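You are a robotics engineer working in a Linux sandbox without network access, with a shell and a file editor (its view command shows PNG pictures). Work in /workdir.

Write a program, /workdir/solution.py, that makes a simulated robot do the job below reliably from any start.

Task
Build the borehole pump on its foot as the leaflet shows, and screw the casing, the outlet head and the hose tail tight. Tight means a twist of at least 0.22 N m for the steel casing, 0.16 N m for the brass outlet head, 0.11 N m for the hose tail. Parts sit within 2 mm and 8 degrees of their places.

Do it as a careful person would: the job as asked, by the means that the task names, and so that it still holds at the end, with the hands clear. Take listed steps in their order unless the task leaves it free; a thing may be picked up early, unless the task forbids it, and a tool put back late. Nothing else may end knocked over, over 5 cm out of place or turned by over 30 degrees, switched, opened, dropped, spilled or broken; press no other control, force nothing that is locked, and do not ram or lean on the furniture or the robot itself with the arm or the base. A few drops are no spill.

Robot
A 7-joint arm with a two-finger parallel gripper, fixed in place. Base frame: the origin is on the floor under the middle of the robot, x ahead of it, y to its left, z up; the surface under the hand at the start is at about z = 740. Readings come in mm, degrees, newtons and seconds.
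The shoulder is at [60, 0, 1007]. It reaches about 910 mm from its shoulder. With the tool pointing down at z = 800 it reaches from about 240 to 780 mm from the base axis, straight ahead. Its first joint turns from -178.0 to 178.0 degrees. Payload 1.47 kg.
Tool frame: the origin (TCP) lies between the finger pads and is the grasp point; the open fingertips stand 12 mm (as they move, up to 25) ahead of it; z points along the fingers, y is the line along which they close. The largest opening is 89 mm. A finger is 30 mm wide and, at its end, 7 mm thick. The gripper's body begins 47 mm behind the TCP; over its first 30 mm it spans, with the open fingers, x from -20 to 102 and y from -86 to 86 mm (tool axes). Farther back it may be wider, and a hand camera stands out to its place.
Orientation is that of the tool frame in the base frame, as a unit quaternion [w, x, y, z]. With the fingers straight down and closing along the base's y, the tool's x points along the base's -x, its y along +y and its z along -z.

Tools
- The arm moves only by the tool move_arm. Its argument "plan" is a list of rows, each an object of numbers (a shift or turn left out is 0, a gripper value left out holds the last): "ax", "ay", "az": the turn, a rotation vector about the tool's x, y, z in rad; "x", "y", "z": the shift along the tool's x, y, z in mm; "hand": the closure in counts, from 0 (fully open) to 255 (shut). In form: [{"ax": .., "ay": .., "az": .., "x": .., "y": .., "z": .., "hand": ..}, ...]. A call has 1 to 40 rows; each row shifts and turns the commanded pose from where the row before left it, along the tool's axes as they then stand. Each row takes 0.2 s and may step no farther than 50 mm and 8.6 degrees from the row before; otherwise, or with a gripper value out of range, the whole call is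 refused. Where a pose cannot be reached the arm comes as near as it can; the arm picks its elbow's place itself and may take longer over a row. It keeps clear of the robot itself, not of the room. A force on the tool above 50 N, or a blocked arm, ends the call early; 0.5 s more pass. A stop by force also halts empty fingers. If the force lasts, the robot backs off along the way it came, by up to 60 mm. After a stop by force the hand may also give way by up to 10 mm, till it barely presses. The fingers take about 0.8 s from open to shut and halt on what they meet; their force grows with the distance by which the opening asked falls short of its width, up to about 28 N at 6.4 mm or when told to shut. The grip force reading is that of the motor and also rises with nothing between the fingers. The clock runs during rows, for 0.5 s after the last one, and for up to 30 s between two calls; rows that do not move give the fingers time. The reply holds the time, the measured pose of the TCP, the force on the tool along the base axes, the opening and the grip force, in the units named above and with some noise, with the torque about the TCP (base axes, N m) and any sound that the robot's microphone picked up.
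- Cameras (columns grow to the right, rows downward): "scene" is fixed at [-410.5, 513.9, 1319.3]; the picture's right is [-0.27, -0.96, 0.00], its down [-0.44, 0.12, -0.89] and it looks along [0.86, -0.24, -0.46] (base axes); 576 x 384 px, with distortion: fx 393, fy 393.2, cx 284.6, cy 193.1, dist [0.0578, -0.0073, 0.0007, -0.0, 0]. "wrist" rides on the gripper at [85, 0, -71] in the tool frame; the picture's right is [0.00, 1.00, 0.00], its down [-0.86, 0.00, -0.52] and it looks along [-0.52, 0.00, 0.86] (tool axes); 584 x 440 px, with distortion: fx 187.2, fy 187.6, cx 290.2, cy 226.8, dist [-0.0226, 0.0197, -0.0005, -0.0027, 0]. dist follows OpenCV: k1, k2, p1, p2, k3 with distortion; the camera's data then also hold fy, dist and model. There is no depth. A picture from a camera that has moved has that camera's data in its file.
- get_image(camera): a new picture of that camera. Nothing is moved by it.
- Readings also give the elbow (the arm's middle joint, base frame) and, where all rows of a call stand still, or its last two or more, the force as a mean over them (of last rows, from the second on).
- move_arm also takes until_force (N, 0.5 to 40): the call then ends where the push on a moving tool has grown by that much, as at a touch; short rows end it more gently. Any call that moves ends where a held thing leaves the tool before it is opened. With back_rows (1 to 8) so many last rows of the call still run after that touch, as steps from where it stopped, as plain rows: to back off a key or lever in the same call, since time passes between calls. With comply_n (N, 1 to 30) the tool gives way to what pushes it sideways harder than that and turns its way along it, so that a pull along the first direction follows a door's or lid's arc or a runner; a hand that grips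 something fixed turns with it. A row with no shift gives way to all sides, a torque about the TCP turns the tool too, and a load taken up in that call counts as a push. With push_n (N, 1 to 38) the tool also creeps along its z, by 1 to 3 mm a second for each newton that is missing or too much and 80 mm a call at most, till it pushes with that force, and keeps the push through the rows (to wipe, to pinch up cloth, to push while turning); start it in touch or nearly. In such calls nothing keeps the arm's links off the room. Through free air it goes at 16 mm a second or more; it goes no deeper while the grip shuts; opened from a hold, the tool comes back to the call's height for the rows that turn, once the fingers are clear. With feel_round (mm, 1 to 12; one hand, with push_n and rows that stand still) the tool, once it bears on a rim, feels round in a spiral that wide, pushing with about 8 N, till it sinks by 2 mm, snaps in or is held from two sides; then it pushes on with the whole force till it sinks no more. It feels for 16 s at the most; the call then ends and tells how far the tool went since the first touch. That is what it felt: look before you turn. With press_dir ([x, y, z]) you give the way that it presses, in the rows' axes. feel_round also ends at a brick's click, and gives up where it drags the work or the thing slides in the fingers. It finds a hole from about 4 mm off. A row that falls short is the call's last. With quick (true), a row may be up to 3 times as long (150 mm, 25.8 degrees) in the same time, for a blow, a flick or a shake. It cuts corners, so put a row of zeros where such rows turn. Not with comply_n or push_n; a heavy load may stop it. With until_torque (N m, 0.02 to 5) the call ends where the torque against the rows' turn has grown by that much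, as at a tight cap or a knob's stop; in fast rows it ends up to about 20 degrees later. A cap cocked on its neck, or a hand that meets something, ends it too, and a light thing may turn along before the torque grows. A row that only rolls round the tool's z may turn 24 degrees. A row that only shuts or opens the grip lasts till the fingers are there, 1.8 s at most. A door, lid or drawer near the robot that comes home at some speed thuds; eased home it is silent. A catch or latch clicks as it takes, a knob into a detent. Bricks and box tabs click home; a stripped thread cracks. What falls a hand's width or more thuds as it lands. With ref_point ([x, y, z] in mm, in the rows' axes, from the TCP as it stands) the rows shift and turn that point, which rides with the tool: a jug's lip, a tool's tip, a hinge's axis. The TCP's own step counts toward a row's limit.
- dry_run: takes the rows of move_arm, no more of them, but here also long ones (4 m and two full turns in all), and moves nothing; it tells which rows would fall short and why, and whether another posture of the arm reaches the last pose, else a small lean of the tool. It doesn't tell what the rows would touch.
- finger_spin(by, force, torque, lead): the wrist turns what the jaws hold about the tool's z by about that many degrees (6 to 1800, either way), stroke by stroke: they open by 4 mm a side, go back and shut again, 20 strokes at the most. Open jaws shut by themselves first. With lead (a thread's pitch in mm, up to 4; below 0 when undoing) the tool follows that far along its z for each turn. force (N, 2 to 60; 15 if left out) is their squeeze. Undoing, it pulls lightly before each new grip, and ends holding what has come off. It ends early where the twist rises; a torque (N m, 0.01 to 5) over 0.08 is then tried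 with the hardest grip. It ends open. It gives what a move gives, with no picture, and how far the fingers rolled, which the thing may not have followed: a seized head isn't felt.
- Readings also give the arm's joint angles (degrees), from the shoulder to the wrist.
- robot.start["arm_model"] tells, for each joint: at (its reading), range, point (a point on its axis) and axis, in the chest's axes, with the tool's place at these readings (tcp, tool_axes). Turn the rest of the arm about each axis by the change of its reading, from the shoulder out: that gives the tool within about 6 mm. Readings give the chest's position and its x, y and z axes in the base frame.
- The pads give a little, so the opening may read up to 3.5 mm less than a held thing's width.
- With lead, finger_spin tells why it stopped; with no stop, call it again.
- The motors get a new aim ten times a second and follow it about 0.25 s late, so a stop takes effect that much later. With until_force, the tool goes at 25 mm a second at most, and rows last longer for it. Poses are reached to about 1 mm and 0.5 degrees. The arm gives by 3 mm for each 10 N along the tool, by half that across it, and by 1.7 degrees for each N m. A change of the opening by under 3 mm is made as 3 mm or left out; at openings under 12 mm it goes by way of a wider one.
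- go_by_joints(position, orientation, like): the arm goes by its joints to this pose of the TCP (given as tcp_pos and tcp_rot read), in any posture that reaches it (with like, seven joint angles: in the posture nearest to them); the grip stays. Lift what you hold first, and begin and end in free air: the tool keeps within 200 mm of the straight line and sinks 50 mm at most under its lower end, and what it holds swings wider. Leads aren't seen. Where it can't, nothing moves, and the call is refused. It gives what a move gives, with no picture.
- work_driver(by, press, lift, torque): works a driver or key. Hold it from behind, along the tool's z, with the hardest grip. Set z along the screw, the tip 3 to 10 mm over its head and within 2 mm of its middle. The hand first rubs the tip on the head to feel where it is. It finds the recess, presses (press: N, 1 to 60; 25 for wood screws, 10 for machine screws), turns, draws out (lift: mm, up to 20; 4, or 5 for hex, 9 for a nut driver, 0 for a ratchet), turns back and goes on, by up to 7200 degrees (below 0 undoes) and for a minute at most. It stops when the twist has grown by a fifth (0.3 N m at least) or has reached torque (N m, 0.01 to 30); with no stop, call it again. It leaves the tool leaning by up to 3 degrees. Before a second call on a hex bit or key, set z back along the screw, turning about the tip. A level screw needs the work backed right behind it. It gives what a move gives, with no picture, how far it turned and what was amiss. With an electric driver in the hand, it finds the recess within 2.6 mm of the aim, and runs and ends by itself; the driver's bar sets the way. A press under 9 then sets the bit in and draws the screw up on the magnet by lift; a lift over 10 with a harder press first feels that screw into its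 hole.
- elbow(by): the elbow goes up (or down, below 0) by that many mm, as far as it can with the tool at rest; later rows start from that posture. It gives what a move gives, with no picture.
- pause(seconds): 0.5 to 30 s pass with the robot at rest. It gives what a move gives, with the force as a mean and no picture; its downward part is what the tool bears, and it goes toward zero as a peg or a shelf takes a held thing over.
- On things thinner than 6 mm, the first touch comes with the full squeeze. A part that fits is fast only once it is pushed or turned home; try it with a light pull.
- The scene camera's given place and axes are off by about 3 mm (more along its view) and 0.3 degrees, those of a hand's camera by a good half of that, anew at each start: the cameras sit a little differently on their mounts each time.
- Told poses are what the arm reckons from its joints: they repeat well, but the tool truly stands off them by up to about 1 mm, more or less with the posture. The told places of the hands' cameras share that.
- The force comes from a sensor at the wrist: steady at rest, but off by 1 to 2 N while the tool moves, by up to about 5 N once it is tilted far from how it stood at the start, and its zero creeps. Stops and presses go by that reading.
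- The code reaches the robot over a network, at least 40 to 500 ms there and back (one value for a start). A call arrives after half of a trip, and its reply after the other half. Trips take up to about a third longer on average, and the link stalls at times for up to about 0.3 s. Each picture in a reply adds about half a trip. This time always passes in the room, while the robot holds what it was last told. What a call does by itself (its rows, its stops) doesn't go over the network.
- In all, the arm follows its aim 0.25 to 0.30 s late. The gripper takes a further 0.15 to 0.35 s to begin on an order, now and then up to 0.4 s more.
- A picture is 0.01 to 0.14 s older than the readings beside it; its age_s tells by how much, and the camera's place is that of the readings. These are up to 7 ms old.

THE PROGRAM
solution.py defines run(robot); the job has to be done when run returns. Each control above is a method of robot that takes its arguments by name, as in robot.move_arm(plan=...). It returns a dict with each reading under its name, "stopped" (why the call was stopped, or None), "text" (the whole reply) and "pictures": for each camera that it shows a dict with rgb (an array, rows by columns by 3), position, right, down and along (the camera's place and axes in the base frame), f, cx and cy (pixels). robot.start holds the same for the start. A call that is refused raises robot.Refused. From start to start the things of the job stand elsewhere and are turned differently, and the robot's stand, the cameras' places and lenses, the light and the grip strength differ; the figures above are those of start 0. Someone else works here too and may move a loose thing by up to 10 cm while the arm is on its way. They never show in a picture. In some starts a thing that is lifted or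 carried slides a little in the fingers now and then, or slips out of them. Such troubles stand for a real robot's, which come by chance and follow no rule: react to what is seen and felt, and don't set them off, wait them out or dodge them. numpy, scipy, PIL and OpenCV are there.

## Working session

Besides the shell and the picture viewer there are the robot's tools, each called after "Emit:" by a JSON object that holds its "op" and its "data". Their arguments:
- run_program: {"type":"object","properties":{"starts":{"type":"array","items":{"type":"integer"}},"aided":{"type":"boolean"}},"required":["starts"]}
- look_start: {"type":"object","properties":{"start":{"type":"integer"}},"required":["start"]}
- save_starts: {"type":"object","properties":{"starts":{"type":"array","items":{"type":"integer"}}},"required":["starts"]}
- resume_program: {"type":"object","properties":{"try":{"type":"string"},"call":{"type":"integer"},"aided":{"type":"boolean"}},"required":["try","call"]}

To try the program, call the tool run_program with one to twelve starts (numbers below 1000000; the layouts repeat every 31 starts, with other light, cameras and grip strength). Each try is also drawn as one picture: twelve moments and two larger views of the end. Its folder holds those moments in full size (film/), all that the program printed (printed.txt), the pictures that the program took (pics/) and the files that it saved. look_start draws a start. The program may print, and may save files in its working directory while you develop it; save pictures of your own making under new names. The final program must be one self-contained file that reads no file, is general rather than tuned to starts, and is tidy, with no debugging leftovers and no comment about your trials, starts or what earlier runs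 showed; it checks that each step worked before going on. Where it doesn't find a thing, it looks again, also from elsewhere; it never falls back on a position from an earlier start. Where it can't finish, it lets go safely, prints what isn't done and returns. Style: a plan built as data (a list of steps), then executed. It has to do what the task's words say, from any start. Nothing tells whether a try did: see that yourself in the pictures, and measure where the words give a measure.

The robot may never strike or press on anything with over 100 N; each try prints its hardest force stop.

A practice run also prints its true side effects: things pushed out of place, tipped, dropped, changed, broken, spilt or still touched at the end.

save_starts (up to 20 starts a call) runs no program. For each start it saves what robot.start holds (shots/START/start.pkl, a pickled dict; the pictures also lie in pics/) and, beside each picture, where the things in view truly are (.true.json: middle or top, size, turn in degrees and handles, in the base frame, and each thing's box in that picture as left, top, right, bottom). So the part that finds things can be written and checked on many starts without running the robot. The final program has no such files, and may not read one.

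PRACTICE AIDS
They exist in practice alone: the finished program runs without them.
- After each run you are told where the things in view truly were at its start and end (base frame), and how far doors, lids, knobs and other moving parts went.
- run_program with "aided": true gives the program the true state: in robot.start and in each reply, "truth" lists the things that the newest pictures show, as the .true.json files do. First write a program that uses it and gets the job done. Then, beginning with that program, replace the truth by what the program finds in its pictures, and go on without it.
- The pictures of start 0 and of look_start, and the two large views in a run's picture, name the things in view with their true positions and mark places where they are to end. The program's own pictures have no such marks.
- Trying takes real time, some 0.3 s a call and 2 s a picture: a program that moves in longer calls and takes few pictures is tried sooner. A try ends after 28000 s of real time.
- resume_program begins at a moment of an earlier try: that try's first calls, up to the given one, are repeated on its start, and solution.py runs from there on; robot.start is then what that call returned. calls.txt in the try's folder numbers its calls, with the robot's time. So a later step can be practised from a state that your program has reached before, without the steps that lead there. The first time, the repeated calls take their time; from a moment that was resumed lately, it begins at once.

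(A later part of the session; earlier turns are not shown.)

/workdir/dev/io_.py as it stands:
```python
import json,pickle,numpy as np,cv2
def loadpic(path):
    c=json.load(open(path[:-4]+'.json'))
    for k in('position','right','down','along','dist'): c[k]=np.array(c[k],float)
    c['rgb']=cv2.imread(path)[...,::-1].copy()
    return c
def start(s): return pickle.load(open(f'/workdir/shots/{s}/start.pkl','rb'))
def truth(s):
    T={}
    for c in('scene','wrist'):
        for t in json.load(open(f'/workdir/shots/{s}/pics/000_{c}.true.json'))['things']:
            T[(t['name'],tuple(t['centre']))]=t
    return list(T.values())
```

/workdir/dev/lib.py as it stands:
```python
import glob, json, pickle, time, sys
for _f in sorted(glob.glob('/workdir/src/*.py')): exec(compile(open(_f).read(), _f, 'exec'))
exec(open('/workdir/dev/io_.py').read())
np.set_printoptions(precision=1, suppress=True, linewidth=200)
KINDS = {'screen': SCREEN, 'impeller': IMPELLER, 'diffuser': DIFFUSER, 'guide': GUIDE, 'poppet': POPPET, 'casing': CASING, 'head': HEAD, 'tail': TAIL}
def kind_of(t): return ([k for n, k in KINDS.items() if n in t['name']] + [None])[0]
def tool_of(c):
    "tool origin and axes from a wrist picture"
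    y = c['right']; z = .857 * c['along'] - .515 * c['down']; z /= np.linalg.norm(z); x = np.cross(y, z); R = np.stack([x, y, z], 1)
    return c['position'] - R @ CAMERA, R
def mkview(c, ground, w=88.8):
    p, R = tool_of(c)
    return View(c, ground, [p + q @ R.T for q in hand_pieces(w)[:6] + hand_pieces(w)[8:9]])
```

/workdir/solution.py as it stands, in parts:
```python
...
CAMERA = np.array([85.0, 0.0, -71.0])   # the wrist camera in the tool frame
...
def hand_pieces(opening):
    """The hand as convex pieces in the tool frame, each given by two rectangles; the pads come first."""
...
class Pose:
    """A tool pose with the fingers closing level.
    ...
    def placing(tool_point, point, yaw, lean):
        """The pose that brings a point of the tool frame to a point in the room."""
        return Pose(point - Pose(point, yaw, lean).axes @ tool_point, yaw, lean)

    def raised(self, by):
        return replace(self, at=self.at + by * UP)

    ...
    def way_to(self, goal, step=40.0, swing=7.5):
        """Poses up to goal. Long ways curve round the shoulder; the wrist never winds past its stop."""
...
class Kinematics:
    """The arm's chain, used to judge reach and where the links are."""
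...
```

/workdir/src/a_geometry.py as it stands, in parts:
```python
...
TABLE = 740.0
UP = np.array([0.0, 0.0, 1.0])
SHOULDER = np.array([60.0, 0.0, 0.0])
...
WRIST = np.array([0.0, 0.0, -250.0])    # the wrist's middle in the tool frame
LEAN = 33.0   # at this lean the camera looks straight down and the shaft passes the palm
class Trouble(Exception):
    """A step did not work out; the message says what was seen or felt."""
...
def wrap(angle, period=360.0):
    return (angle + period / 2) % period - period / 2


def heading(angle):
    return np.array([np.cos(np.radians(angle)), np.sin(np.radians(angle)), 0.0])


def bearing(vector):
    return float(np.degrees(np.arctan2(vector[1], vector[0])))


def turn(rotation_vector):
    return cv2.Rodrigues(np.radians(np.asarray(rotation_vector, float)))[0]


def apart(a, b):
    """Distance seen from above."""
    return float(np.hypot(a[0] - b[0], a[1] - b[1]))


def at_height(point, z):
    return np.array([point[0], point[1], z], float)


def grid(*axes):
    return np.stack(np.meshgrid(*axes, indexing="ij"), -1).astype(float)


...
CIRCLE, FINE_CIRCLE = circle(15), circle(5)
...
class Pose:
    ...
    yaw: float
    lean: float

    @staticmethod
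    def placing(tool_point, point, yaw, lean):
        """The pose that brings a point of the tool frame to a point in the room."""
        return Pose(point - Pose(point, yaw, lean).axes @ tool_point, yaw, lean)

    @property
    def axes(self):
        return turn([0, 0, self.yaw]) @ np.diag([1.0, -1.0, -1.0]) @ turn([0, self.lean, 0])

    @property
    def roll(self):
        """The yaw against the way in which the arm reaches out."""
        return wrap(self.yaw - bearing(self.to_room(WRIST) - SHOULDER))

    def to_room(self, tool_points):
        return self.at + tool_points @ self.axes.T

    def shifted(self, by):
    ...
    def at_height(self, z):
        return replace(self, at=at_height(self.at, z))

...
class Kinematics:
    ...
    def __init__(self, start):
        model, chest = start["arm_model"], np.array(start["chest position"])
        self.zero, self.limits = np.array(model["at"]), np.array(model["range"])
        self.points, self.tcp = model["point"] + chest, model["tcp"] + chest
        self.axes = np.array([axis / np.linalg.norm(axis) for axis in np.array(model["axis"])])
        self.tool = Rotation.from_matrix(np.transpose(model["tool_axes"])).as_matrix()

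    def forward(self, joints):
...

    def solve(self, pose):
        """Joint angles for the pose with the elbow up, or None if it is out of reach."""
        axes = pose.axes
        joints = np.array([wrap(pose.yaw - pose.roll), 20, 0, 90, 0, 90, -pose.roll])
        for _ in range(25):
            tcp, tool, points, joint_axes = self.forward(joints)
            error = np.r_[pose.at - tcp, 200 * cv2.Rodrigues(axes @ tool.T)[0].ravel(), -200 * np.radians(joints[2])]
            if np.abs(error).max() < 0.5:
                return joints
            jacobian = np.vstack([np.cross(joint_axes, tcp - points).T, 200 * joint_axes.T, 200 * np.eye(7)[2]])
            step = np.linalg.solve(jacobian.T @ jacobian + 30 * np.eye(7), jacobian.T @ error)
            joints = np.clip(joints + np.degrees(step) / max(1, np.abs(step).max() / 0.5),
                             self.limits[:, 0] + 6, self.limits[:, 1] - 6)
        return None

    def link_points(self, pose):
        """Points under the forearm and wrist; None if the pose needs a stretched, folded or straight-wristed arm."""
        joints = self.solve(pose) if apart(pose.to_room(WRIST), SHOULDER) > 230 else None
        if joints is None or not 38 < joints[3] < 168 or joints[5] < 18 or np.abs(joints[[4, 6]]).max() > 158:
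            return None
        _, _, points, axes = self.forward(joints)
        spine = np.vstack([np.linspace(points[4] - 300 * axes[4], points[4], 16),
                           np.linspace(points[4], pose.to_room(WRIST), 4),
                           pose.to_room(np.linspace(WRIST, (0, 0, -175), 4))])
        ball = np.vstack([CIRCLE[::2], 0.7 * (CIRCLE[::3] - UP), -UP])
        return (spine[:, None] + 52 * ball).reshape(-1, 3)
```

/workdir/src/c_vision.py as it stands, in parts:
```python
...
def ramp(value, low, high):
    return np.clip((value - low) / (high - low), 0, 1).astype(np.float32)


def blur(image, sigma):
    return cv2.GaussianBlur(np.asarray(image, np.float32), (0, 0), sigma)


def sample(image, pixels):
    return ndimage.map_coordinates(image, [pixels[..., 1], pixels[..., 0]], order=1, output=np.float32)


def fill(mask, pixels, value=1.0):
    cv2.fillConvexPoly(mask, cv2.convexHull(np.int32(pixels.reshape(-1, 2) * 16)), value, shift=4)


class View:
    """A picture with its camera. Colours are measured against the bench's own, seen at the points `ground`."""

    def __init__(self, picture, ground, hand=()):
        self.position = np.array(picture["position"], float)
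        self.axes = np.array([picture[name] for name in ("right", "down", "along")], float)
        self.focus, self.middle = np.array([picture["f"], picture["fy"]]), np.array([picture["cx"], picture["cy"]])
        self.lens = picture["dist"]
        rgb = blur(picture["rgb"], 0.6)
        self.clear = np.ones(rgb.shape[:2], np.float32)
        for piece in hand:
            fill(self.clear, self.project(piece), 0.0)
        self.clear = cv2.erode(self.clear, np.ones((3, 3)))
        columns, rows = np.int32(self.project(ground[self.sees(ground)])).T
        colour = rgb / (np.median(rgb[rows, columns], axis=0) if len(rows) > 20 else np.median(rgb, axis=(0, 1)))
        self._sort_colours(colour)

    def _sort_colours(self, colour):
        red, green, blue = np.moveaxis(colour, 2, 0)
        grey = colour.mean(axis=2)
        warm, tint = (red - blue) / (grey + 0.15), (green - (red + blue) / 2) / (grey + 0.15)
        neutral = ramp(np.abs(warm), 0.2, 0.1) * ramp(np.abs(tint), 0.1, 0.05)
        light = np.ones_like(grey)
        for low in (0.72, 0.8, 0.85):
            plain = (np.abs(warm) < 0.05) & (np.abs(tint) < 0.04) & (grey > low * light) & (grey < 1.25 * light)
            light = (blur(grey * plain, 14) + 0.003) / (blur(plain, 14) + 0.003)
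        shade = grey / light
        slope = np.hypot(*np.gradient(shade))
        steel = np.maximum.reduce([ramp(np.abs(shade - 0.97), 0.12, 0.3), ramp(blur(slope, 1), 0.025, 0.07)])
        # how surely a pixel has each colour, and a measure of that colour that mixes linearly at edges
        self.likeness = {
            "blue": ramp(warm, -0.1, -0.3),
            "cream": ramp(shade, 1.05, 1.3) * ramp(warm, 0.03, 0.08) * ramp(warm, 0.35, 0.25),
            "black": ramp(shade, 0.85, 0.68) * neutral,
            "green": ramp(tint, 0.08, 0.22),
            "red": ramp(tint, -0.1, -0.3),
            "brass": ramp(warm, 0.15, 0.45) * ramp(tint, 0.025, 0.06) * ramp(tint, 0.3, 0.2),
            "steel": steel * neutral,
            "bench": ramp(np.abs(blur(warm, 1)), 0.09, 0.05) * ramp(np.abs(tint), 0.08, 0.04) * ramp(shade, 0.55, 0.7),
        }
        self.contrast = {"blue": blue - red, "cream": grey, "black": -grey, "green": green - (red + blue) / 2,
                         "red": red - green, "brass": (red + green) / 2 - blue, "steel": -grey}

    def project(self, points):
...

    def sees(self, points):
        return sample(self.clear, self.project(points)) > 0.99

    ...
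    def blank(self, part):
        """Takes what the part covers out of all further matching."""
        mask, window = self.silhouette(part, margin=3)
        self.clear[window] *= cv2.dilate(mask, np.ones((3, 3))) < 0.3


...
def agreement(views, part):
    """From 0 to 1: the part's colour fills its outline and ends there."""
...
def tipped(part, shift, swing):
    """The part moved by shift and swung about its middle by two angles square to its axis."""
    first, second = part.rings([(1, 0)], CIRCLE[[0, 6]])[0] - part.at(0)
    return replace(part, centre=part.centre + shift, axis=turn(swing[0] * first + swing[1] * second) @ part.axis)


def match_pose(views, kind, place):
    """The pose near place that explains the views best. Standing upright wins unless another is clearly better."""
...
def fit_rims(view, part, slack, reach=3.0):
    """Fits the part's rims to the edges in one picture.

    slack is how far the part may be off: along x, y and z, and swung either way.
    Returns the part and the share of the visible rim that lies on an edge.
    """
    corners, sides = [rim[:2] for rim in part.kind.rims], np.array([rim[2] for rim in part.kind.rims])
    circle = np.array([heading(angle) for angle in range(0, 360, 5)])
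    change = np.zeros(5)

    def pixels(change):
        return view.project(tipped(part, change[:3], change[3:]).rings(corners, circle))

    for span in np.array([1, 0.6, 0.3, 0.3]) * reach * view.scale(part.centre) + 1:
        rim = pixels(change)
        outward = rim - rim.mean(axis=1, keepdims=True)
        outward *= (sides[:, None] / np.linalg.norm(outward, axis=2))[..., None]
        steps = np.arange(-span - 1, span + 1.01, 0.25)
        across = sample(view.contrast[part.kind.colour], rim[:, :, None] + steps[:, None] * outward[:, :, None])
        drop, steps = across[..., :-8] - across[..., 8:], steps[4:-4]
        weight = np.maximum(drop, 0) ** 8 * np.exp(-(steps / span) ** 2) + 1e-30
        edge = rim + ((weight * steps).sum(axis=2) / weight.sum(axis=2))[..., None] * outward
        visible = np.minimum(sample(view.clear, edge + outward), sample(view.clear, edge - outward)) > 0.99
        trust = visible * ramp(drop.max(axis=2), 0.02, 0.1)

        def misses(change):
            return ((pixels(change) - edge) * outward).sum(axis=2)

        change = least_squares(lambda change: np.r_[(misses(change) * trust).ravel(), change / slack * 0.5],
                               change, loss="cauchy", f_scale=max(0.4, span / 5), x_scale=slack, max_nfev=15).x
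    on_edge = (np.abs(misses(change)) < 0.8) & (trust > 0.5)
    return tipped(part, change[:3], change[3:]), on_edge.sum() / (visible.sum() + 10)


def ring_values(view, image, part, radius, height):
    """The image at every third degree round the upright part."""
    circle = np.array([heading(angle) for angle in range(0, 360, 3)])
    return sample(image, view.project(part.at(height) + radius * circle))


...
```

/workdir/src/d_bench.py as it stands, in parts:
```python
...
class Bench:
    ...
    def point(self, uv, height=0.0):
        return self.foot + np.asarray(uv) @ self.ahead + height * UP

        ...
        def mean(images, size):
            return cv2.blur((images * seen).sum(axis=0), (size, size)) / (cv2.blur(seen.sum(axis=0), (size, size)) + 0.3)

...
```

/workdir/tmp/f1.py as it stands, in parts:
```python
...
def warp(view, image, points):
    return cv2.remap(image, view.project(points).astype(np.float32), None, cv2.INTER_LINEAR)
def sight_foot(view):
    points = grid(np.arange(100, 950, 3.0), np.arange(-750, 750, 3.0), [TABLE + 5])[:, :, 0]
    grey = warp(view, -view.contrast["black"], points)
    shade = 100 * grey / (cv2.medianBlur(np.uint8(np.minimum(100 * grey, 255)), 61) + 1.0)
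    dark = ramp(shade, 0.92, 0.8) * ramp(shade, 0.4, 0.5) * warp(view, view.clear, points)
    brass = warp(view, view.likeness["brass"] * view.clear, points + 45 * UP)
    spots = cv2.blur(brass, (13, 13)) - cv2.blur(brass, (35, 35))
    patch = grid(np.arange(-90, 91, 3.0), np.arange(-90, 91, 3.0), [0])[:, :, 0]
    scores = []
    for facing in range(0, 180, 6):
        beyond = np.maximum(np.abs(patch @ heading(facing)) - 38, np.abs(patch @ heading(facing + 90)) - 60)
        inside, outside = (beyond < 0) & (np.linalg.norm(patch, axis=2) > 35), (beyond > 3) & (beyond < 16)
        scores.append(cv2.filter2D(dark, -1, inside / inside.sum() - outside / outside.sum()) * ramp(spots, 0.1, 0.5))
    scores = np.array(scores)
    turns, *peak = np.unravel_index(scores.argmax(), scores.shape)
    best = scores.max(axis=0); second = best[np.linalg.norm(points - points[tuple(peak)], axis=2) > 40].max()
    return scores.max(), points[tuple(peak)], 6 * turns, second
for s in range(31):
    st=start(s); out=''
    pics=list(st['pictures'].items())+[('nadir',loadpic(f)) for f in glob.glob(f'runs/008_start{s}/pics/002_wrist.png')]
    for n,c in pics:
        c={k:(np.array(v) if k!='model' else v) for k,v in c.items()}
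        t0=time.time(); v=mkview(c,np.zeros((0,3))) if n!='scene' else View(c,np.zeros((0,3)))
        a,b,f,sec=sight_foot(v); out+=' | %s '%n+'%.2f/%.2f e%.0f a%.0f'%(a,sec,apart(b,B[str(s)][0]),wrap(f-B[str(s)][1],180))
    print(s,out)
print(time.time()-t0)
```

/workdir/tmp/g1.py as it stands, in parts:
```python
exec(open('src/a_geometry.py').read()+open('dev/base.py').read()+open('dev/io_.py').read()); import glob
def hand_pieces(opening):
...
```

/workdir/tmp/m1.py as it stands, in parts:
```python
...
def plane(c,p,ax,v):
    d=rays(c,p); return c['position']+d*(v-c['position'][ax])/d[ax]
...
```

```bash
cd /workdir && python - <<'E'
p='src/a_geometry.py'; s=open(p).read()
a=s.index('    def solve')
s=s[:a]+'''    def solve(self, pose):
        """Joint angles for the pose with the elbow up, or None if it is out of reach."""
        axes = pose.axes
        joints = np.array([wrap(pose.yaw - pose.roll), 20, 0, 90, 0, 90, -pose.roll])
        for _ in range(25):
            tcp, tool, points, joint_axes = self.forward(joints)
            error = np.r_[pose.at - tcp, 200 * cv2.Rodrigues(axes @ tool.T)[0].ravel(), -200 * np.radians(joints[2])]
            if np.abs(error).max() < 0.7:
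                return joints
            jacobian = np.vstack([np.cross(joint_axes, tcp - points).T, 200 * joint_axes.T, 200 * np.eye(7)[2]])
            step = np.linalg.solve(jacobian.T @ jacobian + 30 * np.eye(7), jacobian.T @ error)
            joints = np.clip(joints + np.degrees(step) / max(1, np.abs(step).max() / 0.5),
                             self.limits[:, 0] + 6, self.limits[:, 1] - 6)
        return None

    def link_points(self, pose):
        """Points under the forearm and wrist, or None unless the arm can move freely about the pose.

        A straight wrist can only follow moves in the arm's own plane.
        """
        joints = self.solve(pose) if apart(pose.to_room(WRIST), SHOULDER) > 230 else None
        if joints is None or not 38 < joints[3] < 168 or np.abs(joints[[4, 6]]).max() > 160:
            return None
        if joints[5] < 16 and not pose.in_plane:
            return None
        _, _, points, axes = self.forward(joints)
        spine = np.vstack([np.linspace(points[4] - 300 * axes[4], points[4], 16),
                           np.linspace(points[4], pose.to_room(WRIST), 4),
                           pose.to_room(np.linspace(WRIST, (0, 0, -175), 4))])
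        ball = np.vstack([CIRCLE[::2], 0.7 * (CIRCLE[::3] - UP), -UP])
        return (spine[:, None] + 52 * ball).reshape(-1, 3)
'''
s=s.replace('''    def to_room(self, tool_points):''','''    @property
    def in_plane(self):
        return abs(self.roll) < 1

    def to_room(self, tool_points):''')
open(p,'w').write(s)
E
cat > src/b_parts.py <<'E'


# ---------------------------------------------------------------- the parts and the plan

@dataclass(frozen=True)
class Kind:
    """A part's shape about its axis and how it is handled. Heights count from its lower end."""
    name: str
    colour: str
    outline: tuple          # corners of the outer shape as (radius, height)
    rims: tuple             # circles that show from above as (radius, height, +1 if the part lies inside)
    bore: float = 0.0       # radius of the hole right through it
    hold: float = 0.0       # where the fingertips cross its axis for fitting
    lean: float = 45.0      # the tool's lean for fitting
    probe: float = 0.0      # the opening at which the fingertips can press on its top
    rests: tuple = (0, 90, 180)   # tilts at which it can lie on the bench

    @property
    def height(self):
        return self.outline[-1][1]

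    @property
    def radius(self):
        return max(r for r, _ in self.outline)

    @property
    def waist(self):
        """The height of the middle of its widest section."""
        return float(np.mean([z for r, z in self.outline if r == self.radius]))

    def width_at(self, height):
        return 2 * np.interp(height, *np.transpose(self.outline)[::-1])


SCREEN = Kind("intake screen", "blue", ((30, 0), (30, 22)), ((30, 22, 1), (28, 0, -1)),
              bore=28, hold=12, lean=LEAN, probe=57, rests=(0, 90))
IMPELLER = Kind("impeller", "cream", ((19.4, 0), (19.4, 11)), ((19.4, 11, 1), (5.5, 11, -1)),
                bore=5.5, hold=4.4, lean=LEAN, probe=20)
DIFFUSER = Kind("diffuser", "black", ((24.5, 0), (24.5, 19), (21.7, 22)), ((24.5, 19, 1), (7.3, 22, -1)),
                bore=7.3, hold=7, lean=LEAN, probe=22)
GUIDE = Kind("shaft guide", "green", ((24.5, 0), (24.5, 30)), ((24.5, 29, 1),), bore=4.5, hold=12, probe=22)
POPPET = Kind("poppet", "red", ((3.5, 0), (3.5, 13), (20, 13), (20, 16.5), (6.2, 17), (6.2, 30)), ((20, 16, 1),),
              hold=22, rests=(0, 38, 135, 180))
CASING = Kind("casing", "steel", ((27.5, 0), (27.5, 144)), ((25, 144, 1),), bore=25, hold=114, probe=46)
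HEAD = Kind("outlet head", "brass", ((24.5, 0), (24.5, 5), (27.5, 5), (27.5, 18), (13, 28), (13, 35.5)),
            ((27.5, 18, 1),), bore=8, hold=9, probe=16)
TAIL = Kind("hose tail", "steel", ((8, 0), (8, 9), (12, 9), (12, 20), (6.7, 20), (6.7, 46)), ((4, 46, -1),),
            bore=4, hold=27)


@dataclass(frozen=True)
class Step:
    """One picture of the leaflet: a part, and the height over the bench at which its lower end is to sit."""
    kind: Kind
    seat: float
    twist: float = 0.0      # in N m, for a part that is screwed on
    wrench: float = 0.0     # how far up the part the fingertips reach to screw it


PLAN = [
    Step(SCREEN, 28),
    *(step for stage in range(5) for step in (Step(IMPELLER, 67 + 19 * stage), Step(DIFFUSER, 64 + 19 * stage))),
    Step(GUIDE, 159),
    Step(POPPET, 176),
    Step(CASING, 52, twist=0.22, wrench=107),
    Step(HEAD, 190.5, twist=0.16, wrench=7),
    Step(TAIL, 217, twist=0.11, wrench=11),
]
PITCH, THREAD = 1.5, 4.5   # of all three threads: the pitch, and the length that is screwed in
SHAFT_TIP, HEX_TOP = 172.0, 155.0


@dataclass(frozen=True, eq=False)
class Part:
    """A part in the room: the middle of its axis, and the direction of its upper end."""
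    kind: Kind
    centre: np.ndarray
    axis: np.ndarray

    @staticmethod
    def resting(kind, place, tilt=0.0, towards=0.0):
        sin, cos = np.sin(np.radians(tilt)), np.cos(np.radians(tilt))
        rise = max(r * abs(sin) - (z - kind.height / 2) * cos for r, z in kind.outline)
        return Part(kind, at_height(place, TABLE + rise), sin * heading(towards) + cos * UP)

    @property
    def tilt(self):
        return float(np.degrees(np.arccos(np.clip(self.axis[2], -1, 1))))

    @property
    def lowest(self):
        return float(self.rings(self.kind.outline)[..., 2].min())

    def at(self, height):
        return self.centre + (height - self.kind.height / 2) * self.axis

    def rings(self, corners, directions=CIRCLE):
        """Points round the axis for each (radius, height)."""
        towards = heading(bearing(self.axis))
        across = np.array([-towards[1], towards[0], 0.0])
        along = self.axis[2] * towards - (self.axis @ towards) * UP
        spokes = directions[:, :1] * along + directions[:, 1:2] * across
        return np.array([self.at(z) + r * spokes for r, z in corners])

    def surface(self, spacing=2.0, directions=FINE_CIRCLE):
        """Points all over the outer shape."""
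        outline = np.array([(0, 0), *self.kind.outline, (0, self.kind.height)], float)
        corners = [np.linspace(a, b, int(np.linalg.norm(b - a) / spacing) + 2) for a, b in zip(outline, outline[1:])]
        return self.rings(np.vstack(corners), directions).reshape(-1, 3)

    def touches(self, points, margin):
        heights = (points - self.at(0)) @ self.axis
        radii = np.linalg.norm(np.cross(points - self.centre, self.axis), axis=1)
        return bool(np.any((np.abs(heights - self.kind.height / 2) < self.kind.height / 2 + margin)
                           & (radii < self.kind.width_at(heights) / 2 + margin)))
E
python - <<'E'
p='/workdir/src/c_vision.py'; s=open(p).read()
s=s.replace('''    def __init__(self, picture, ground, hand=()):
        self.position = np.array(picture["position"], float)
        self.axes = np.array([picture[name] for name in ("right", "down", "along")], float)
''','''    def __init__(self, picture, ground=np.zeros((0, 3)), hand=(), mount=np.zeros(6)):
        self.told = np.array([picture[name] for name in ("position", "right", "down", "along")], float)
        self.remount(mount)
''')
s=s.replace('''    def _sort_colours(self, colour):''','''    def remount(self, mount):
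        """Corrects the told camera by a shift and a turn along its own axes."""
        self.position, self.axes = self.told[0] + mount[:3] @ self.told[1:], turn(mount[3:]).T @ self.told[1:]
        return self

    def _sort_colours(self, colour):''')
s=s.replace('''"steel": -grey}''','''"steel": -grey, "bright": grey}''')
s=s.replace('''    def sees(self, points):''','''    def warp(self, image, points):
        """The image at a grid of points in the room."""
        return cv2.remap(image, self.project(points).astype(np.float32), None, cv2.INTER_LINEAR)

    def sees(self, points):''')
s=s.replace('''    circle = np.array([heading(angle) for angle in range(0, 360, 5)])
    change''','''    change''').replace("rings(corners, circle))","rings(corners, FINE_CIRCLE))")
s=s.replace('''    """The image at every third degree round the upright part."""
    circle = np.array([heading(angle) for angle in range(0, 360, 3)])
    return sample(image, view.project(part.at(height) + radius * circle))''','''    """The image all round the upright part."""
    return sample(image, view.project(part.at(height) + radius * FINE_CIRCLE))''')
s+='''

def sight_foot(view):
    """The likeliest place of the foot, a brass or shining body on a dark plate, and how likely it is."""
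    points = grid(np.arange(100, 950, 3), np.arange(-750, 750, 3), [TABLE + 5])[:, :, 0]
    grey = 100 * view.warp(view.contrast["bright"], points)
    shade = grey / (cv2.medianBlur(np.uint8(np.minimum(grey, 255)), 61) + 1.0)
    dark = ramp(shade, 0.92, 0.8) * ramp(shade, 0.4, 0.5) * view.warp(view.clear, points)
    body = np.maximum(view.likeness["brass"], ramp(view.contrast["bright"], 1.3, 1.5)) * view.clear
    body = view.warp(body, points + 45 * UP)
    spots = ramp(cv2.blur(body, (13, 13)) - cv2.blur(body, (35, 35)), 0.1, 0.5)
    patch, plates = grid(np.arange(-90, 91, 3), np.arange(-90, 91, 3), [0])[:, :, 0], []
    for facing in range(0, 180, 10):
        beyond = np.maximum(np.abs(patch @ heading(facing)) - 38, np.abs(patch @ heading(facing + 90)) - 60)
        inside, outside = (beyond < 0) & (np.linalg.norm(patch, axis=2) > 35), (beyond > 3) & (beyond < 16)
        plates.append(cv2.filter2D(dark, -1, inside / inside.sum() - outside / outside.sum()))
    score = spots * np.max(plates, axis=0)
    return float(score.max()), points[np.unravel_index(score.argmax(), score.shape)]


def bright_disc(view, point, radius, reach):
    """The middle of a bright level disc within reach of point."""
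    disc = Part(Kind("disc", "bright", ((radius, 0),), ((radius, 0, 1),)), point, UP)
    disc, share = fit_rims(view, disc, np.array([reach, reach, 20, 0.1, 0.1]), reach)
    if share < 0.4:
        raise Trouble("the foot's bolts and shaft do not show where they should")
    return disc.centre + (disc.centre - view.position) * (point[2] - disc.centre[2]) / (disc.centre - view.position)[2]


def foot_marks(foot, facing):
    """The heads of the two bolts and the tip of the shaft."""
    across = 50 * heading(facing + 90)
    return at_height(foot, TABLE) + np.array([10 * UP + across, 10 * UP - across, SHAFT_TIP * UP])


def measure_foot(view, place):
    """The foot's place and the way it faces, from a picture taken about straight over it."""
    place = bright_disc(view, at_height(place, TABLE + 50), 27.3, 10)
    ring = sample(view.contrast["bright"], view.project(at_height(place, TABLE + 10) + 50 * FINE_CIRCLE))
    facing = 5 * ndimage.gaussian_filter1d(np.minimum(ring[:36], ring[36:]), 1, mode="wrap").argmax() + 90
    left, right = (bright_disc(view, mark, 7.5, 5) for mark in foot_marks(place, facing)[:2])
    if abs(apart(left, right) - 100) > 4:
        raise Trouble("what looked like the foot has no bolts")
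    place = (left + right) / 2
    outward = bearing(place - SHOULDER)
    return place, outward + wrap(bearing(left - right) - 90 - outward, 180)


def calibrate(views, foot, facing):
    """The foot's place and facing and the camera's mount, from pictures over the foot with the hand turned about."""
    pixels = [view.project(np.array([bright_disc(view, mark, radius, 3) for mark, radius in
                                     zip(foot_marks(foot, facing), (7.5, 7.5, 3.2))])) for view in views]

    def misses(numbers):
        marks, mount = foot_marks(numbers[:2], numbers[2]), numbers[3:]
        return np.r_[np.ravel([view.remount(mount).project(marks) for view in views]) - np.ravel(pixels),
                     0.2 * mount / (1.5, 1.5, 1.5, 0.2, 0.2, 0.2)]

    fit = least_squares(misses, np.r_[foot[:2], facing, np.zeros(6)])
    if np.abs(fit.fun).max() > 1.5:
        raise Trouble("the pictures of the foot do not agree")
    return at_height(fit.x, TABLE), fit.x[2], fit.x[3:]
'''
open(p,'w').write(s)
E
cat > tmp/f2.py <<'E'
exec(open('dev/lib.py').read())
B=json.load(open('dev/bench.json'))
for s in (0,2,4,11,15,17,18,20,28,13,3,10):
    fs=sorted(glob.glob(f'runs/008_start{s}/pics/*wrist.png'))[1:]
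    v=mkview(loadpic(fs[0]),np.zeros((0,3))); sc,pl=sight_foot(v)
    try:
        f,fa=measure_foot(v,pl); v1=mkview(loadpic(fs[1]),np.zeros((0,3)))
        m=foot_marks(f,fa); got=np.array([bright_disc(v1,k,r,3) for k,r in zip(m,(7.5,7.5,3.2))])
        rad=[fit_rims(v1,Part(Kind("d","bright",((r,0),),((r,0,1),)),k,UP),np.array([3,3,50,.1,.1]),2) for k,r in zip(got,(7.5,7.5,3.2))]
        print(s,'%.2f'%sc,pl-f,f,'%.2f'%fa,(got-m)[:,:2].ravel(),'%.1f'%apart(got[0],got[1]),np.array([(p.centre[2]-TABLE,sh) for p,sh in rad]).ravel())
    except Trouble as t: print(s,sc,pl,t)
E
python tmp/f2.py
```

```text
0 0.64 [ 3.7  1.5 -5. ] [447.3 292.5 750. ] 44.76 [ 0.1 -0.2  0.1 -1.  -0.2 -1.6] 100.5 [ 10.    0.5  10.    0.9 172.    0. ]
2 0.70 [ 1.1  0.4 -5. ] [551.9 398.6 750. ] 45.00 [ 0.   0.   1.  -0.7 -0.  -1.2] 101.2 [ 10.    0.4   9.2   0.7 172.    0. ]
4 0.63 [ 5.1 -1.7 -5. ] [445.9 289.7 750. ] 45.02 [ 0.   0.   0.   0.  -0.7 -0. ] 100.0 [ 10.    0.5  10.    0.6 172.    0.1]
11 0.6395759582519531 [592. 219. 745.] the foot's bolts and shaft do not show where they should
15 0.66 [ 1.1  0.7 -5. ] [410.9 395.3 750. ] 45.11 [ 0.6 -1.1 -0.9  0.1 -0.  -1.3] 98.0 [ 10.    0.7  12.9   0.9 172.    0. ]
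17 0.71 [ 2.8  0.5 -5. ] [514.2 362.5 750. ] 44.92 [ 0.   0.  -0.5 -0.6  0.3 -0.9] 100.1 [ 10.    0.4  10.    0.7 171.6   0.9]
18 0.6724958419799805 [448. 291. 745.] the foot's bolts and shaft do not show where they should
20 0.7626878023147583 [ 517. -162.  745.] the foot's bolts and shaft do not show where they should
28 0.53 [ 3. -3. -5.] [ 622. -111.  750.] -0.05 [ 0.   0.   0.   0.  -1.1  0.5] 100.0 [ 10.    0.6  10.    0.7 172.    0. ]
13 0.66 [ 3.5  1.4 -5. ] [483.5 325.6 750. ] 44.95 [ 0.   0.   0.   0.  -1.7 -1.9] 100.0 [ 10.    0.5  10.    0.5 169.5   0.9]
3 0.7042781114578247 [487. 327. 745.] the foot's bolts and shaft do not show where they should
10 0.7005724906921387 [520. 363. 745.] the foot's bolts and shaft do not show where they should
```

```bash
cd /workdir && python - <<'E'
p='/workdir/src/c_vision.py'; s=open(p).read()
a=s.index('        def misses(change):\n            return ((pixels(change) - edge)'); b=s.index('def ring_values')
s=s[:a]+'''        slopes = np.stack([((pixels(change + 0.01 * step) - rim) * outward).sum(axis=2).ravel() * 100
                           for step in np.diag(slack)], axis=1)
        share = change / slack
        for tolerance in np.array([2, 1, 0.5, 0.3, 0.2]) * span:
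            misses = found.ravel() - slopes @ (share - change / slack)
            weighted = slopes.T * trust.ravel() / (1 + (misses / tolerance) ** 2) ** 2
            share = share + np.linalg.solve(weighted @ slopes + np.eye(5), weighted @ misses - share)
        change = share * slack
    on_edge = (np.abs(misses) < 0.7) & (trust.ravel() > 0.5)
    return tipped(part, change[:3], change[3:]), on_edge.sum() / (visible.sum() + 10)


'''+s[b:]
s=s.replace('''        edge = rim + ((weight * steps).sum(axis=2) / weight.sum(axis=2))[..., None] * outward
''','''        found = (weight * steps).sum(axis=2) / weight.sum(axis=2)
        edge = rim + found[..., None] * outward
''').replace("0.02, 0.1)\n\n        slopes","0.02, 0.1)\n        slopes")
open(p,'w').write(s)
E
python tmp/f2.py; cat > tmp/f3.py <<'E'
exec(open('dev/lib.py').read())
fs=sorted(glob.glob(f'runs/008_start28/pics/*wrist.png'))[1:]
v=mkview(loadpic(fs[1]),np.zeros((0,3))); f,fa=measure_foot(v,np.array([622,-111,0.])); m=foot_marks(f,fa)
for k,r in zip(m,(7.5,7.5,3.2)):
    c=bright_disc(v,k,r,3); print(c,np.array([sample(v.contrast['bright'],v.project(c+x*r/5*CIRCLE)).mean()*10 for x in range(12)]))
E
python tmp/f3.py
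```

```text
0 0.64 [ 3.5  2.1 -5. ] [447.5 291.9 750. ] 45.02 [ 0.1 -0.6 -0.5 -0.3 -0.3 -0.9] 99.4 [ 10.3   0.9  12.    0.9 153.4   0.9]
2 0.70 [ 0.6  0.1 -5. ] [552.4 398.9 750. ] 45.04 [ 0.3 -1.  -0.5 -0.2 -0.5 -1.5] 98.9 [  9.9   0.9   9.8   0.9 159.5   0.9]
4 0.63 [ 5.1 -1.5 -5. ] [445.9 289.5 750. ] 45.24 [-0.   0.  -0.5  0.2 -0.7  0.1] 99.5 [ 10.    0.9   9.9   0.9 162.4   0.9]
11 0.64 [ 3.4  1.3 -5. ] [588.6 217.7 750. ] 45.02 [-0.9  0.6 -0.5  0.1 -1.6  1.2] 100.7 [ 31.2   0.9  23.4   0.9 171.7   0.9]
15 0.66 [ 0.7  1.  -5. ] [411.3 395.  750. ] 44.98 [ 0.2 -1.5 -1.1  0.1 -0.4 -1. ] 97.9 [  9.9   0.9   9.9   0.9 165.3   0.9]
17 0.71 [ 2.8  0.5 -5. ] [514.2 362.5 750. ] 44.87 [ 0.4 -0.8 -0.5 -0.2  0.2 -0.9] 99.0 [ 10.6   0.9  10.1   0.9 172.    0.9]
18 0.67 [ 2.3 -0.2 -5. ] [445.7 291.2 750. ] 45.11 [ 0.7 -1.2 -1.3  0.6 -0.2 -1.2] 97.3 [ 16.3   0.9  28.    0.9 171.9   0.9]
20 0.76 [-0.6 -3.  -5. ] [ 517.6 -159.   750. ] -0.08 [-0.3 -1.9 -0.4  1.4 -0.1 -1.2] 96.7 [ 11.5   0.9   9.9   0.9 158.8   0.9]
28 0.53 [ 2.9 -3.  -5. ] [ 622.1 -111.   750. ] -0.07 [-0.5 -0.8 -0.2  0.7 -1.2  0.4] 98.5 [  9.8   0.9  19.2   0.9 172.    0.9]
13 0.66 [ 3.6  1.6 -5. ] [483.4 325.4 750. ] 44.89 [-0.6 -0.7 -0.7 -0.5 -1.7 -1.7] 99.7 [  9.9   0.9  10.1   0.9 162.6   0.9]
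3 0.70 [ 3.5  0.7 -5. ] [483.5 326.3 750. ] 45.09 [-0.1 -0.3 -0.4 -0.5 -0.5 -1.3] 99.8 [ 12.3   0.9  24.3   0.9 172.    0.9]
10 0.70 [ 3.3  0.3 -5. ] [516.7 362.7 750. ] 45.00 [ 0.3 -0.3 -0.5  0.1 -0.3 -0.2] 99.2 [ 13.3   0.9  24.8   0.9 158.9   0.9]
[621.6 -61.8 750. ] [20.5 20.6 20.4 19.1 17.5 15.9 10.   6.7  6.7  7.1  7.4  7.5]
[ 621.8 -160.3  750. ] [14.  14.1 14.1 13.2 11.8 10.6  7.4  5.4  5.4  5.7  5.9  6.1]
[ 620.9 -110.6  912. ] [17.8 17.8 17.8 17.9 13.7  7.6  8.2 13.  16.5 16.9 16.8 16.8]
```

```bash
cd /workdir && python - <<'E'
p='/workdir/src/c_vision.py'; s=open(p).read()
s=s.replace("np.array([10 * UP + across, 10 * UP - across, SHAFT_TIP * UP])","np.array([7.5 * UP + across, 7.5 * UP - across, SHAFT_TIP * UP])")
s=s.replace("bright_disc(view, mark, 7.5, 5)","bright_disc(view, mark, 8.3, 5)").replace("(7.5, 7.5, 3.2)","(8.3, 8.3, 2.9)").replace("(1.5, 1.5, 1.5, 0.2, 0.2, 0.2)","(1.5, 1.5, 4, 0.2, 0.2, 0.2)").replace("- 100) > 4","- 100) > 6")
open(p,'w').write(s)
E
cat > src/d_bench.py <<'E'


# ---------------------------------------------------------------- the bench

CELL = 2.0
GRID = grid(np.arange(-520, 480, CELL), np.arange(-700, 700, CELL))
U, V = GRID[..., 0], GRID[..., 1]


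def disc(radius):
    return cv2.getStructuringElement(cv2.MORPH_ELLIPSE, (2 * round(radius / CELL) + 1,) * 2)


def from_above(views, points, colour):
    """For each view: how much a grid of points shows a colour, and where it is seen."""
    both = np.array([view.warp(np.dstack([view.likeness[colour], view.clear]), points) for view in views])
    return both[..., 0], np.float32(both[..., 1] > 0.99)


def largest_patch(mask):
    labels, _ = ndimage.label(mask)
    return labels == np.bincount(labels.ravel(), weights=mask.ravel()).argmax()


class Bench:
    """What stands on the bench, in a frame at the pump's foot: u away from the robot and v to the left."""

    def __init__(self, foot, facing):
        self.foot, self.facing = at_height(foot, TABLE), facing
        self.ahead = np.array([heading(facing), heading(facing + 90)])
        self.ground = self.point(grid(np.arange(-200, 150, 12), np.arange(-420, 380, 12))).reshape(-1, 3)
        self.built = 65.0    # the height of the pump's body so far
        self.parts = []
        self.bare = self.fixed = np.zeros(U.shape, np.float32)
        self.leaflet = None

    def point(self, uv, height=0.0):
        return self.foot + np.asarray(uv) @ self.ahead + height * UP

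    def cells(self, points):
        index = np.rint(((points - self.foot) @ self.ahead.T - GRID[0, 0]) / CELL).astype(int)
        return np.clip(index[..., 0], 0, U.shape[0] - 1), np.clip(index[..., 1], 0, U.shape[1] - 1)

    def of_kind(self, kind):
        return [part for part in self.parts if part.kind is kind]

    def heights(self, without=None, pump=True):
        """How high everything stands over the bench."""
        heights, radii = self.fixed.copy(), np.hypot(U, V)
        if pump:
            for within, height in (((np.abs(U) < 39) & (np.abs(V) < 61), 14), (radii < 36, 28),
                                   (radii < 29, self.built), (radii < 7, SHAFT_TIP)):
                heights[within] = np.maximum(heights[within], height)
        for part in self.parts:
            if part is not without:
                points = part.surface()
                np.maximum.at(heights, self.cells(points), points[:, 2] - TABLE)
        return heights

    def blank_fixtures(self, view):
        """Takes the pump and the leaflet out of a view."""
        fill(view.clear, view.project(self.point(grid((-41, 41), (-63, 63)), 6)), 0.0)
        for radius, height in ((33, self.built + 3), (9, SHAFT_TIP + 3)):
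            fill(view.clear, view.project(self.foot + np.array([radius * CIRCLE, radius * CIRCLE + height * UP])), 0.0)
        if self.leaflet is not None:
            fill(view.clear, view.project(np.linspace(self.leaflet[:, None], self.leaflet[None], 8)), 0.0)

    def take_stock(self, views, wanted):
        """Finds the loose parts of the kinds in the list `wanted`, and maps all else that stands about."""
        if self.leaflet is None:
            self._find_leaflet(views)
        for view in views:
            self.blank_fixtures(view)
        plain = self._plain(views)[0]
        front = U[plain.sum(axis=1) > 150].min()
        within = (U > front) & (cv2.morphologyEx(np.uint8(plain), cv2.MORPH_CLOSE, np.ones((45, 45))) > 0)
        self.parts = self._find_standing_casing(views, U > front) if CASING in wanted else []
        for kind in (POPPET, GUIDE, SCREEN, HEAD, IMPELLER, DIFFUSER, CASING, TAIL):
            self.parts += self._find(views, kind, wanted.count(kind) - len(self.of_kind(kind)), within)
        self.bare, seen = self._plain(views)
        clutter = cv2.morphologyEx(np.uint8(seen & ~self.bare & (U > front + 8)), cv2.MORPH_OPEN, disc(6))
        (near, right), (_, left) = (self.leaflet[[0, -1]] - self.foot) @ self.ahead.T
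        sheet = (U >= near) & (V > right) & (V < left)
        tallest = CASING.height if CASING in wanted and not self.of_kind(CASING) else 50
        self.fixed = np.float32(np.maximum.reduce([tallest * clutter, sheet * np.minimum(8 + 1.5 * (U - near), 265),
                                                   (U > near + 235) * 600]))

    def _plain(self, views):
        """Where the bare bench shows, and where anything does."""
        bench, seen = from_above(views, self.point(GRID), "bench")
        plain = cv2.morphologyEx(np.uint8((bench * seen).max(axis=0) > 0.5), cv2.MORPH_OPEN, disc(4))
        return largest_patch(plain), seen.max(axis=0) > 0

    def _find_leaflet(self, views):
        """The leaflet leans back from its lower edge, which lies along the bench behind the foot."""
        paper, seen = from_above(views, self.point(GRID), "cream")
        paper = np.uint8(((paper * seen).sum(axis=0) > 0.5 * seen.sum(axis=0)) & (U > 60) & (U < 300))
        paper = cv2.morphologyEx(cv2.morphologyEx(paper, cv2.MORPH_CLOSE, disc(4)), cv2.MORPH_OPEN, np.ones((3, 40)))
        sheet = largest_patch(cv2.morphologyEx(paper, cv2.MORPH_CLOSE, disc(8)))
        wide = sheet.sum(axis=1) > 130
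        if not paper.any() or not wide.any():
            raise Trouble("the leaflet is not in sight")
        near = U[wide].min() - 4
        edge = V[sheet & (U < near + 18)]
        self.leaflet = np.array([self.point((near + back, v), z) for v in (edge.min() - 5, edge.max() + 5)
                                 for back, z in ((0, 0), (175, 265), (235, 0))])

    def _find_standing_casing(self, views, within):
        """The casing's side has the bench's colour, but its dark mouth shows from everywhere."""
        dark, seen = from_above(views, self.point(GRID, CASING.height), "black")
        mouth, around = disc(20) / disc(20).sum(), disc(40) - np.pad(disc(30), 5)
        scores = [np.where(cv2.erode(visible, disc(8)), cv2.filter2D(image, -1, mouth)
                           - cv2.filter2D(image, -1, around / around.sum()), 9) for image, visible in zip(dark, seen)]
        score = np.min(scores, axis=0) * (np.sum(np.less(scores, 9), axis=0) > 1) * within
        peak = np.unravel_index(blur(score, 1).argmax(), score.shape)
        if score[peak] < 0.25:
            return []
        part = Part.resting(CASING, self.point(GRID[peak]))
        for view in views:
            view.blank(part)
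        return [part]

    def _find(self, views, kind, count, within):
        """Tries the places where a patch of the kind's colour and size has bench round it."""
        if count <= 0:
            return []
        points = self.point(GRID[::2, ::2], min(kind.height / 2, kind.radius))
        (colour, seen), (bench, _) = from_above(views, points, kind.colour), from_above(views, points, "bench")

        def mean(images, size):
            box = (round(kind.radius * size / (4 * CELL)) * 2 + 1,) * 2
            return cv2.blur((images * seen).sum(axis=0), box) / (cv2.blur(seen.sum(axis=0), box) + 0.3)

        spots = (mean(colour, 1.8) - mean(colour, 4.5)) * ramp(mean(bench, 4.5), 0.1, 0.4) * within[::2, ::2]
        found = []
        for _ in range(count + 3):
            peak = np.unravel_index(spots.argmax(), spots.shape)
            if len(found) == count or spots[peak] < 0.05:
                break
            nearest = sorted(views, key=lambda view: (not view.sees(points[peak][None])[0],
                                                      apart(view.position, points[peak])))[:4]
            part = match_pose(nearest, kind, points[peak])
            for centre in (points[peak], part.centre):
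                spots[np.linalg.norm((points - centre)[..., :2], axis=2) < kind.radius + 8] = 0
            if agreement(nearest, part) > (0.25 if kind.colour == "steel" else 0.45):
                found.append(part)
                for view in views:
                    view.blank(part)
        return found
E
cat > src/f_arm.py <<'E'


# ---------------------------------------------------------------- the arm

CRUISE = TABLE + 355   # the empty hand travels at this height, over everything on the bench


class Arm:
    """The robot's controls in terms of poses. Rows count from the commanded pose, which is kept in `pose`."""

    def __init__(self, robot):
        self.robot, self.reading = robot, robot.start
        self.kinematics = Kinematics(robot.start)
        self.pose = self.measured
        self.mount = np.zeros(6)

    @property
    def opening(self):
        return self.reading["opening"]

    @property
    def axes(self):
        return Rotation.from_quat(np.roll(self.reading["tcp_rot"], -1)).as_matrix()

    @property
    def measured(self):
        axes = self.axes
        yaw = bearing(axes[:, 1]) + 90
        lean = np.degrees(np.arctan2(axes[:, 2] @ heading(yaw), -axes[2, 2]))
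        return Pose(np.array(self.reading["tcp_pos"]), yaw, float(lean))

    def _rows(self, poses, **options):
        rows = []
        for before, after in zip([self.pose, *poses], poses):
            change = np.r_[before.axes.T @ (after.at - before.at), cv2.Rodrigues(before.axes.T @ after.axes)[0].ravel()]
            rows.append(dict(zip(("x", "y", "z", "ax", "ay", "az"), change.tolist())))
        for first in range(0, len(rows), 40):
            self.reading = self.robot.move_arm(plan=rows[first:first + 40], **options)
            self.pose = poses[:first + 40][-1]
            if self.reading["stopped"]:
                break
        return self.reading["stopped"]

    def move(self, *goals, step=40.0):
        """Moves through the goals in free air."""
        poses = []
        for goal in goals:
            poses += (poses[-1] if poses else self.pose).way_to(goal, step)
        stopped = self._rows(poses)
        if stopped or np.linalg.norm(self.measured.at - self.pose.at) > 7:
            self.pose = self.measured
            raise Trouble(stopped or "the arm fell short")

    def lower(self, goal, force):
        """Sinks straight down to goal or to a touch. Returns how far over goal the tool stays."""
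        stopped = self._rows(self.pose.way_to(goal, 10), until_force=force)
        short = self.measured.at[2] - goal.at[2]
        if stopped:
            self.pose = goal.raised(short)
            if "as much as was asked" not in stopped:
                self.pose = self.measured
                raise Trouble(stopped)
        return short

    def feel_down(self, force, radius):
        """Presses down and feels round for the hole."""
        self.reading = self.robot.move_arm(plan=[{}] * 3, push_n=force, feel_round=radius,
                                           press_dir=(self.pose.axes.T @ -UP).tolist())
        self.pose = self.measured

    def jump(self, goal):
        """Goes by the joints, which also brings the elbow back up."""
        joints = self.kinematics.solve(goal)
        if joints is None:
            raise Trouble("a pose is out of reach")
        try:
            self.reading = self.robot.go_by_joints(
                position=goal.at.tolist(), like=joints.tolist(),
                orientation=np.roll(Rotation.from_matrix(goal.axes).as_quat(), 1).tolist())
        except self.robot.Refused:
            return self.move(goal)
        self.pose = goal
        if self.reading["stopped"]:
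            self.pose = self.measured
            raise Trouble(self.reading["stopped"])

    def cruise(self, goal):
        """Takes the empty hand up, across and down to goal."""
        if self.pose.at[2] < CRUISE - 1:
            self.move(self.pose.at_height(CRUISE))
        self.jump(goal.at_height(max(CRUISE, goal.at[2])))
        if goal.at[2] < CRUISE:
            self.move(goal)

    def set_opening(self, width):
        self.reading = self.robot.move_arm(plan=[{"hand": float(np.clip((89.2 - width) / 0.351, 0, 255))}])

    def look(self, ground=np.zeros((0, 3))):
        picture = self.robot.get_image(camera="wrist")["pictures"]["wrist"]
        return self.view(picture, ground)

    def view(self, picture, ground=np.zeros((0, 3))):
        pieces = hand_pieces(min(self.opening, 89))
        hand = [self.reading["tcp_pos"] + piece @ self.axes.T for piece in pieces[:6] + pieces[8:9]]
        return View(picture, ground, hand, self.mount)
E
cat > src/g_job.py <<'E'


# ---------------------------------------------------------------- the job

# where the camera goes to survey the bench, as (u, v, which way its side of the hand points)
SURVEY = ((-60, 200, 1), (30, 0, 1), (-60, -200, 1), (-60, 110, -1), (40, -100, -1), (-80, -260, -1), (60, -380, -1))
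ROLL = 50.0   # the hand works this far to either side of the arm's plane, where the wrist is well bent


class Job:
    def __init__(self, robot):
        self.arm = Arm(robot)
        self.bench = None

    def look_down(self, place, height, yaw):
        self.arm.cruise(Pose.placing(CAMERA, at_height(place, TABLE + height), yaw, LEAN))
        return self.arm.look(self.bench.ground) if self.bench else self.arm.look()

    def sightings(self):
        """Likely places of the foot: from the first pictures, then from views across the whole reach."""
        pictures = self.arm.robot.start["pictures"]
        first = [sight_foot(self.arm.view(pictures["wrist"])), sight_foot(View(pictures["scene"]))]
        yield from sorted(first, key=lambda sighting: -sighting[0])
        for direction in (10, 45, -25, 80, -60):
            yield sight_foot(self.look_down(SHOULDER + 520 * heading(direction), 500, direction))

    def find_foot(self):
        self.arm.set_opening(89)
        for likelihood, place in self.sightings():
            if likelihood < 0.3:
                continue
            try:
                outward = bearing(place - SHOULDER)
                view = self.look_down(place, 400, outward + ROLL)
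                foot, facing = measure_foot(view, sight_foot(view)[1])
                views = [self.look_down(foot, 300, outward + roll) for roll in (ROLL, -ROLL)]
                foot, facing, self.arm.mount = calibrate(views, foot, facing)
                self.bench = Bench(foot, facing)
                return
            except Trouble as trouble:
                print(f"Looking on for the foot: {trouble}")
        raise Trouble("the pump's foot was not found")

    def survey(self, wanted):
        self.arm.set_opening(89)
        views = [self.look_down(self.bench.point((u, v)), 460, self.bench.facing + 80 * side) for u, v, side in SURVEY]
        self.bench.take_stock(views, wanted)
E
cat > dev/build.sh <<'E'
#!/bin/sh
# usage: build.sh [extra dev files appended]
cd /workdir && cat src/*.py "$@" > solution.py && python -c "import ast;ast.parse(open('solution.py').read())" && wc -l solution.py
E
chmod +x dev/build.sh
cat > dev/y1.py <<'E'

def run(robot):
    np.set_printoptions(precision=2, suppress=True)
    job = Job(robot); job.find_foot(); b = job.bench
    print('foot', b.foot, '%.2f' % b.facing, job.arm.mount, job.arm.reading['joint angles'], job.arm.reading['t'])
    job.survey([s.kind for s in PLAN]); print(len(b.parts), job.arm.reading['t'])
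E
dev/build.sh dev/y1.py
```

```text
914 solution.py
```

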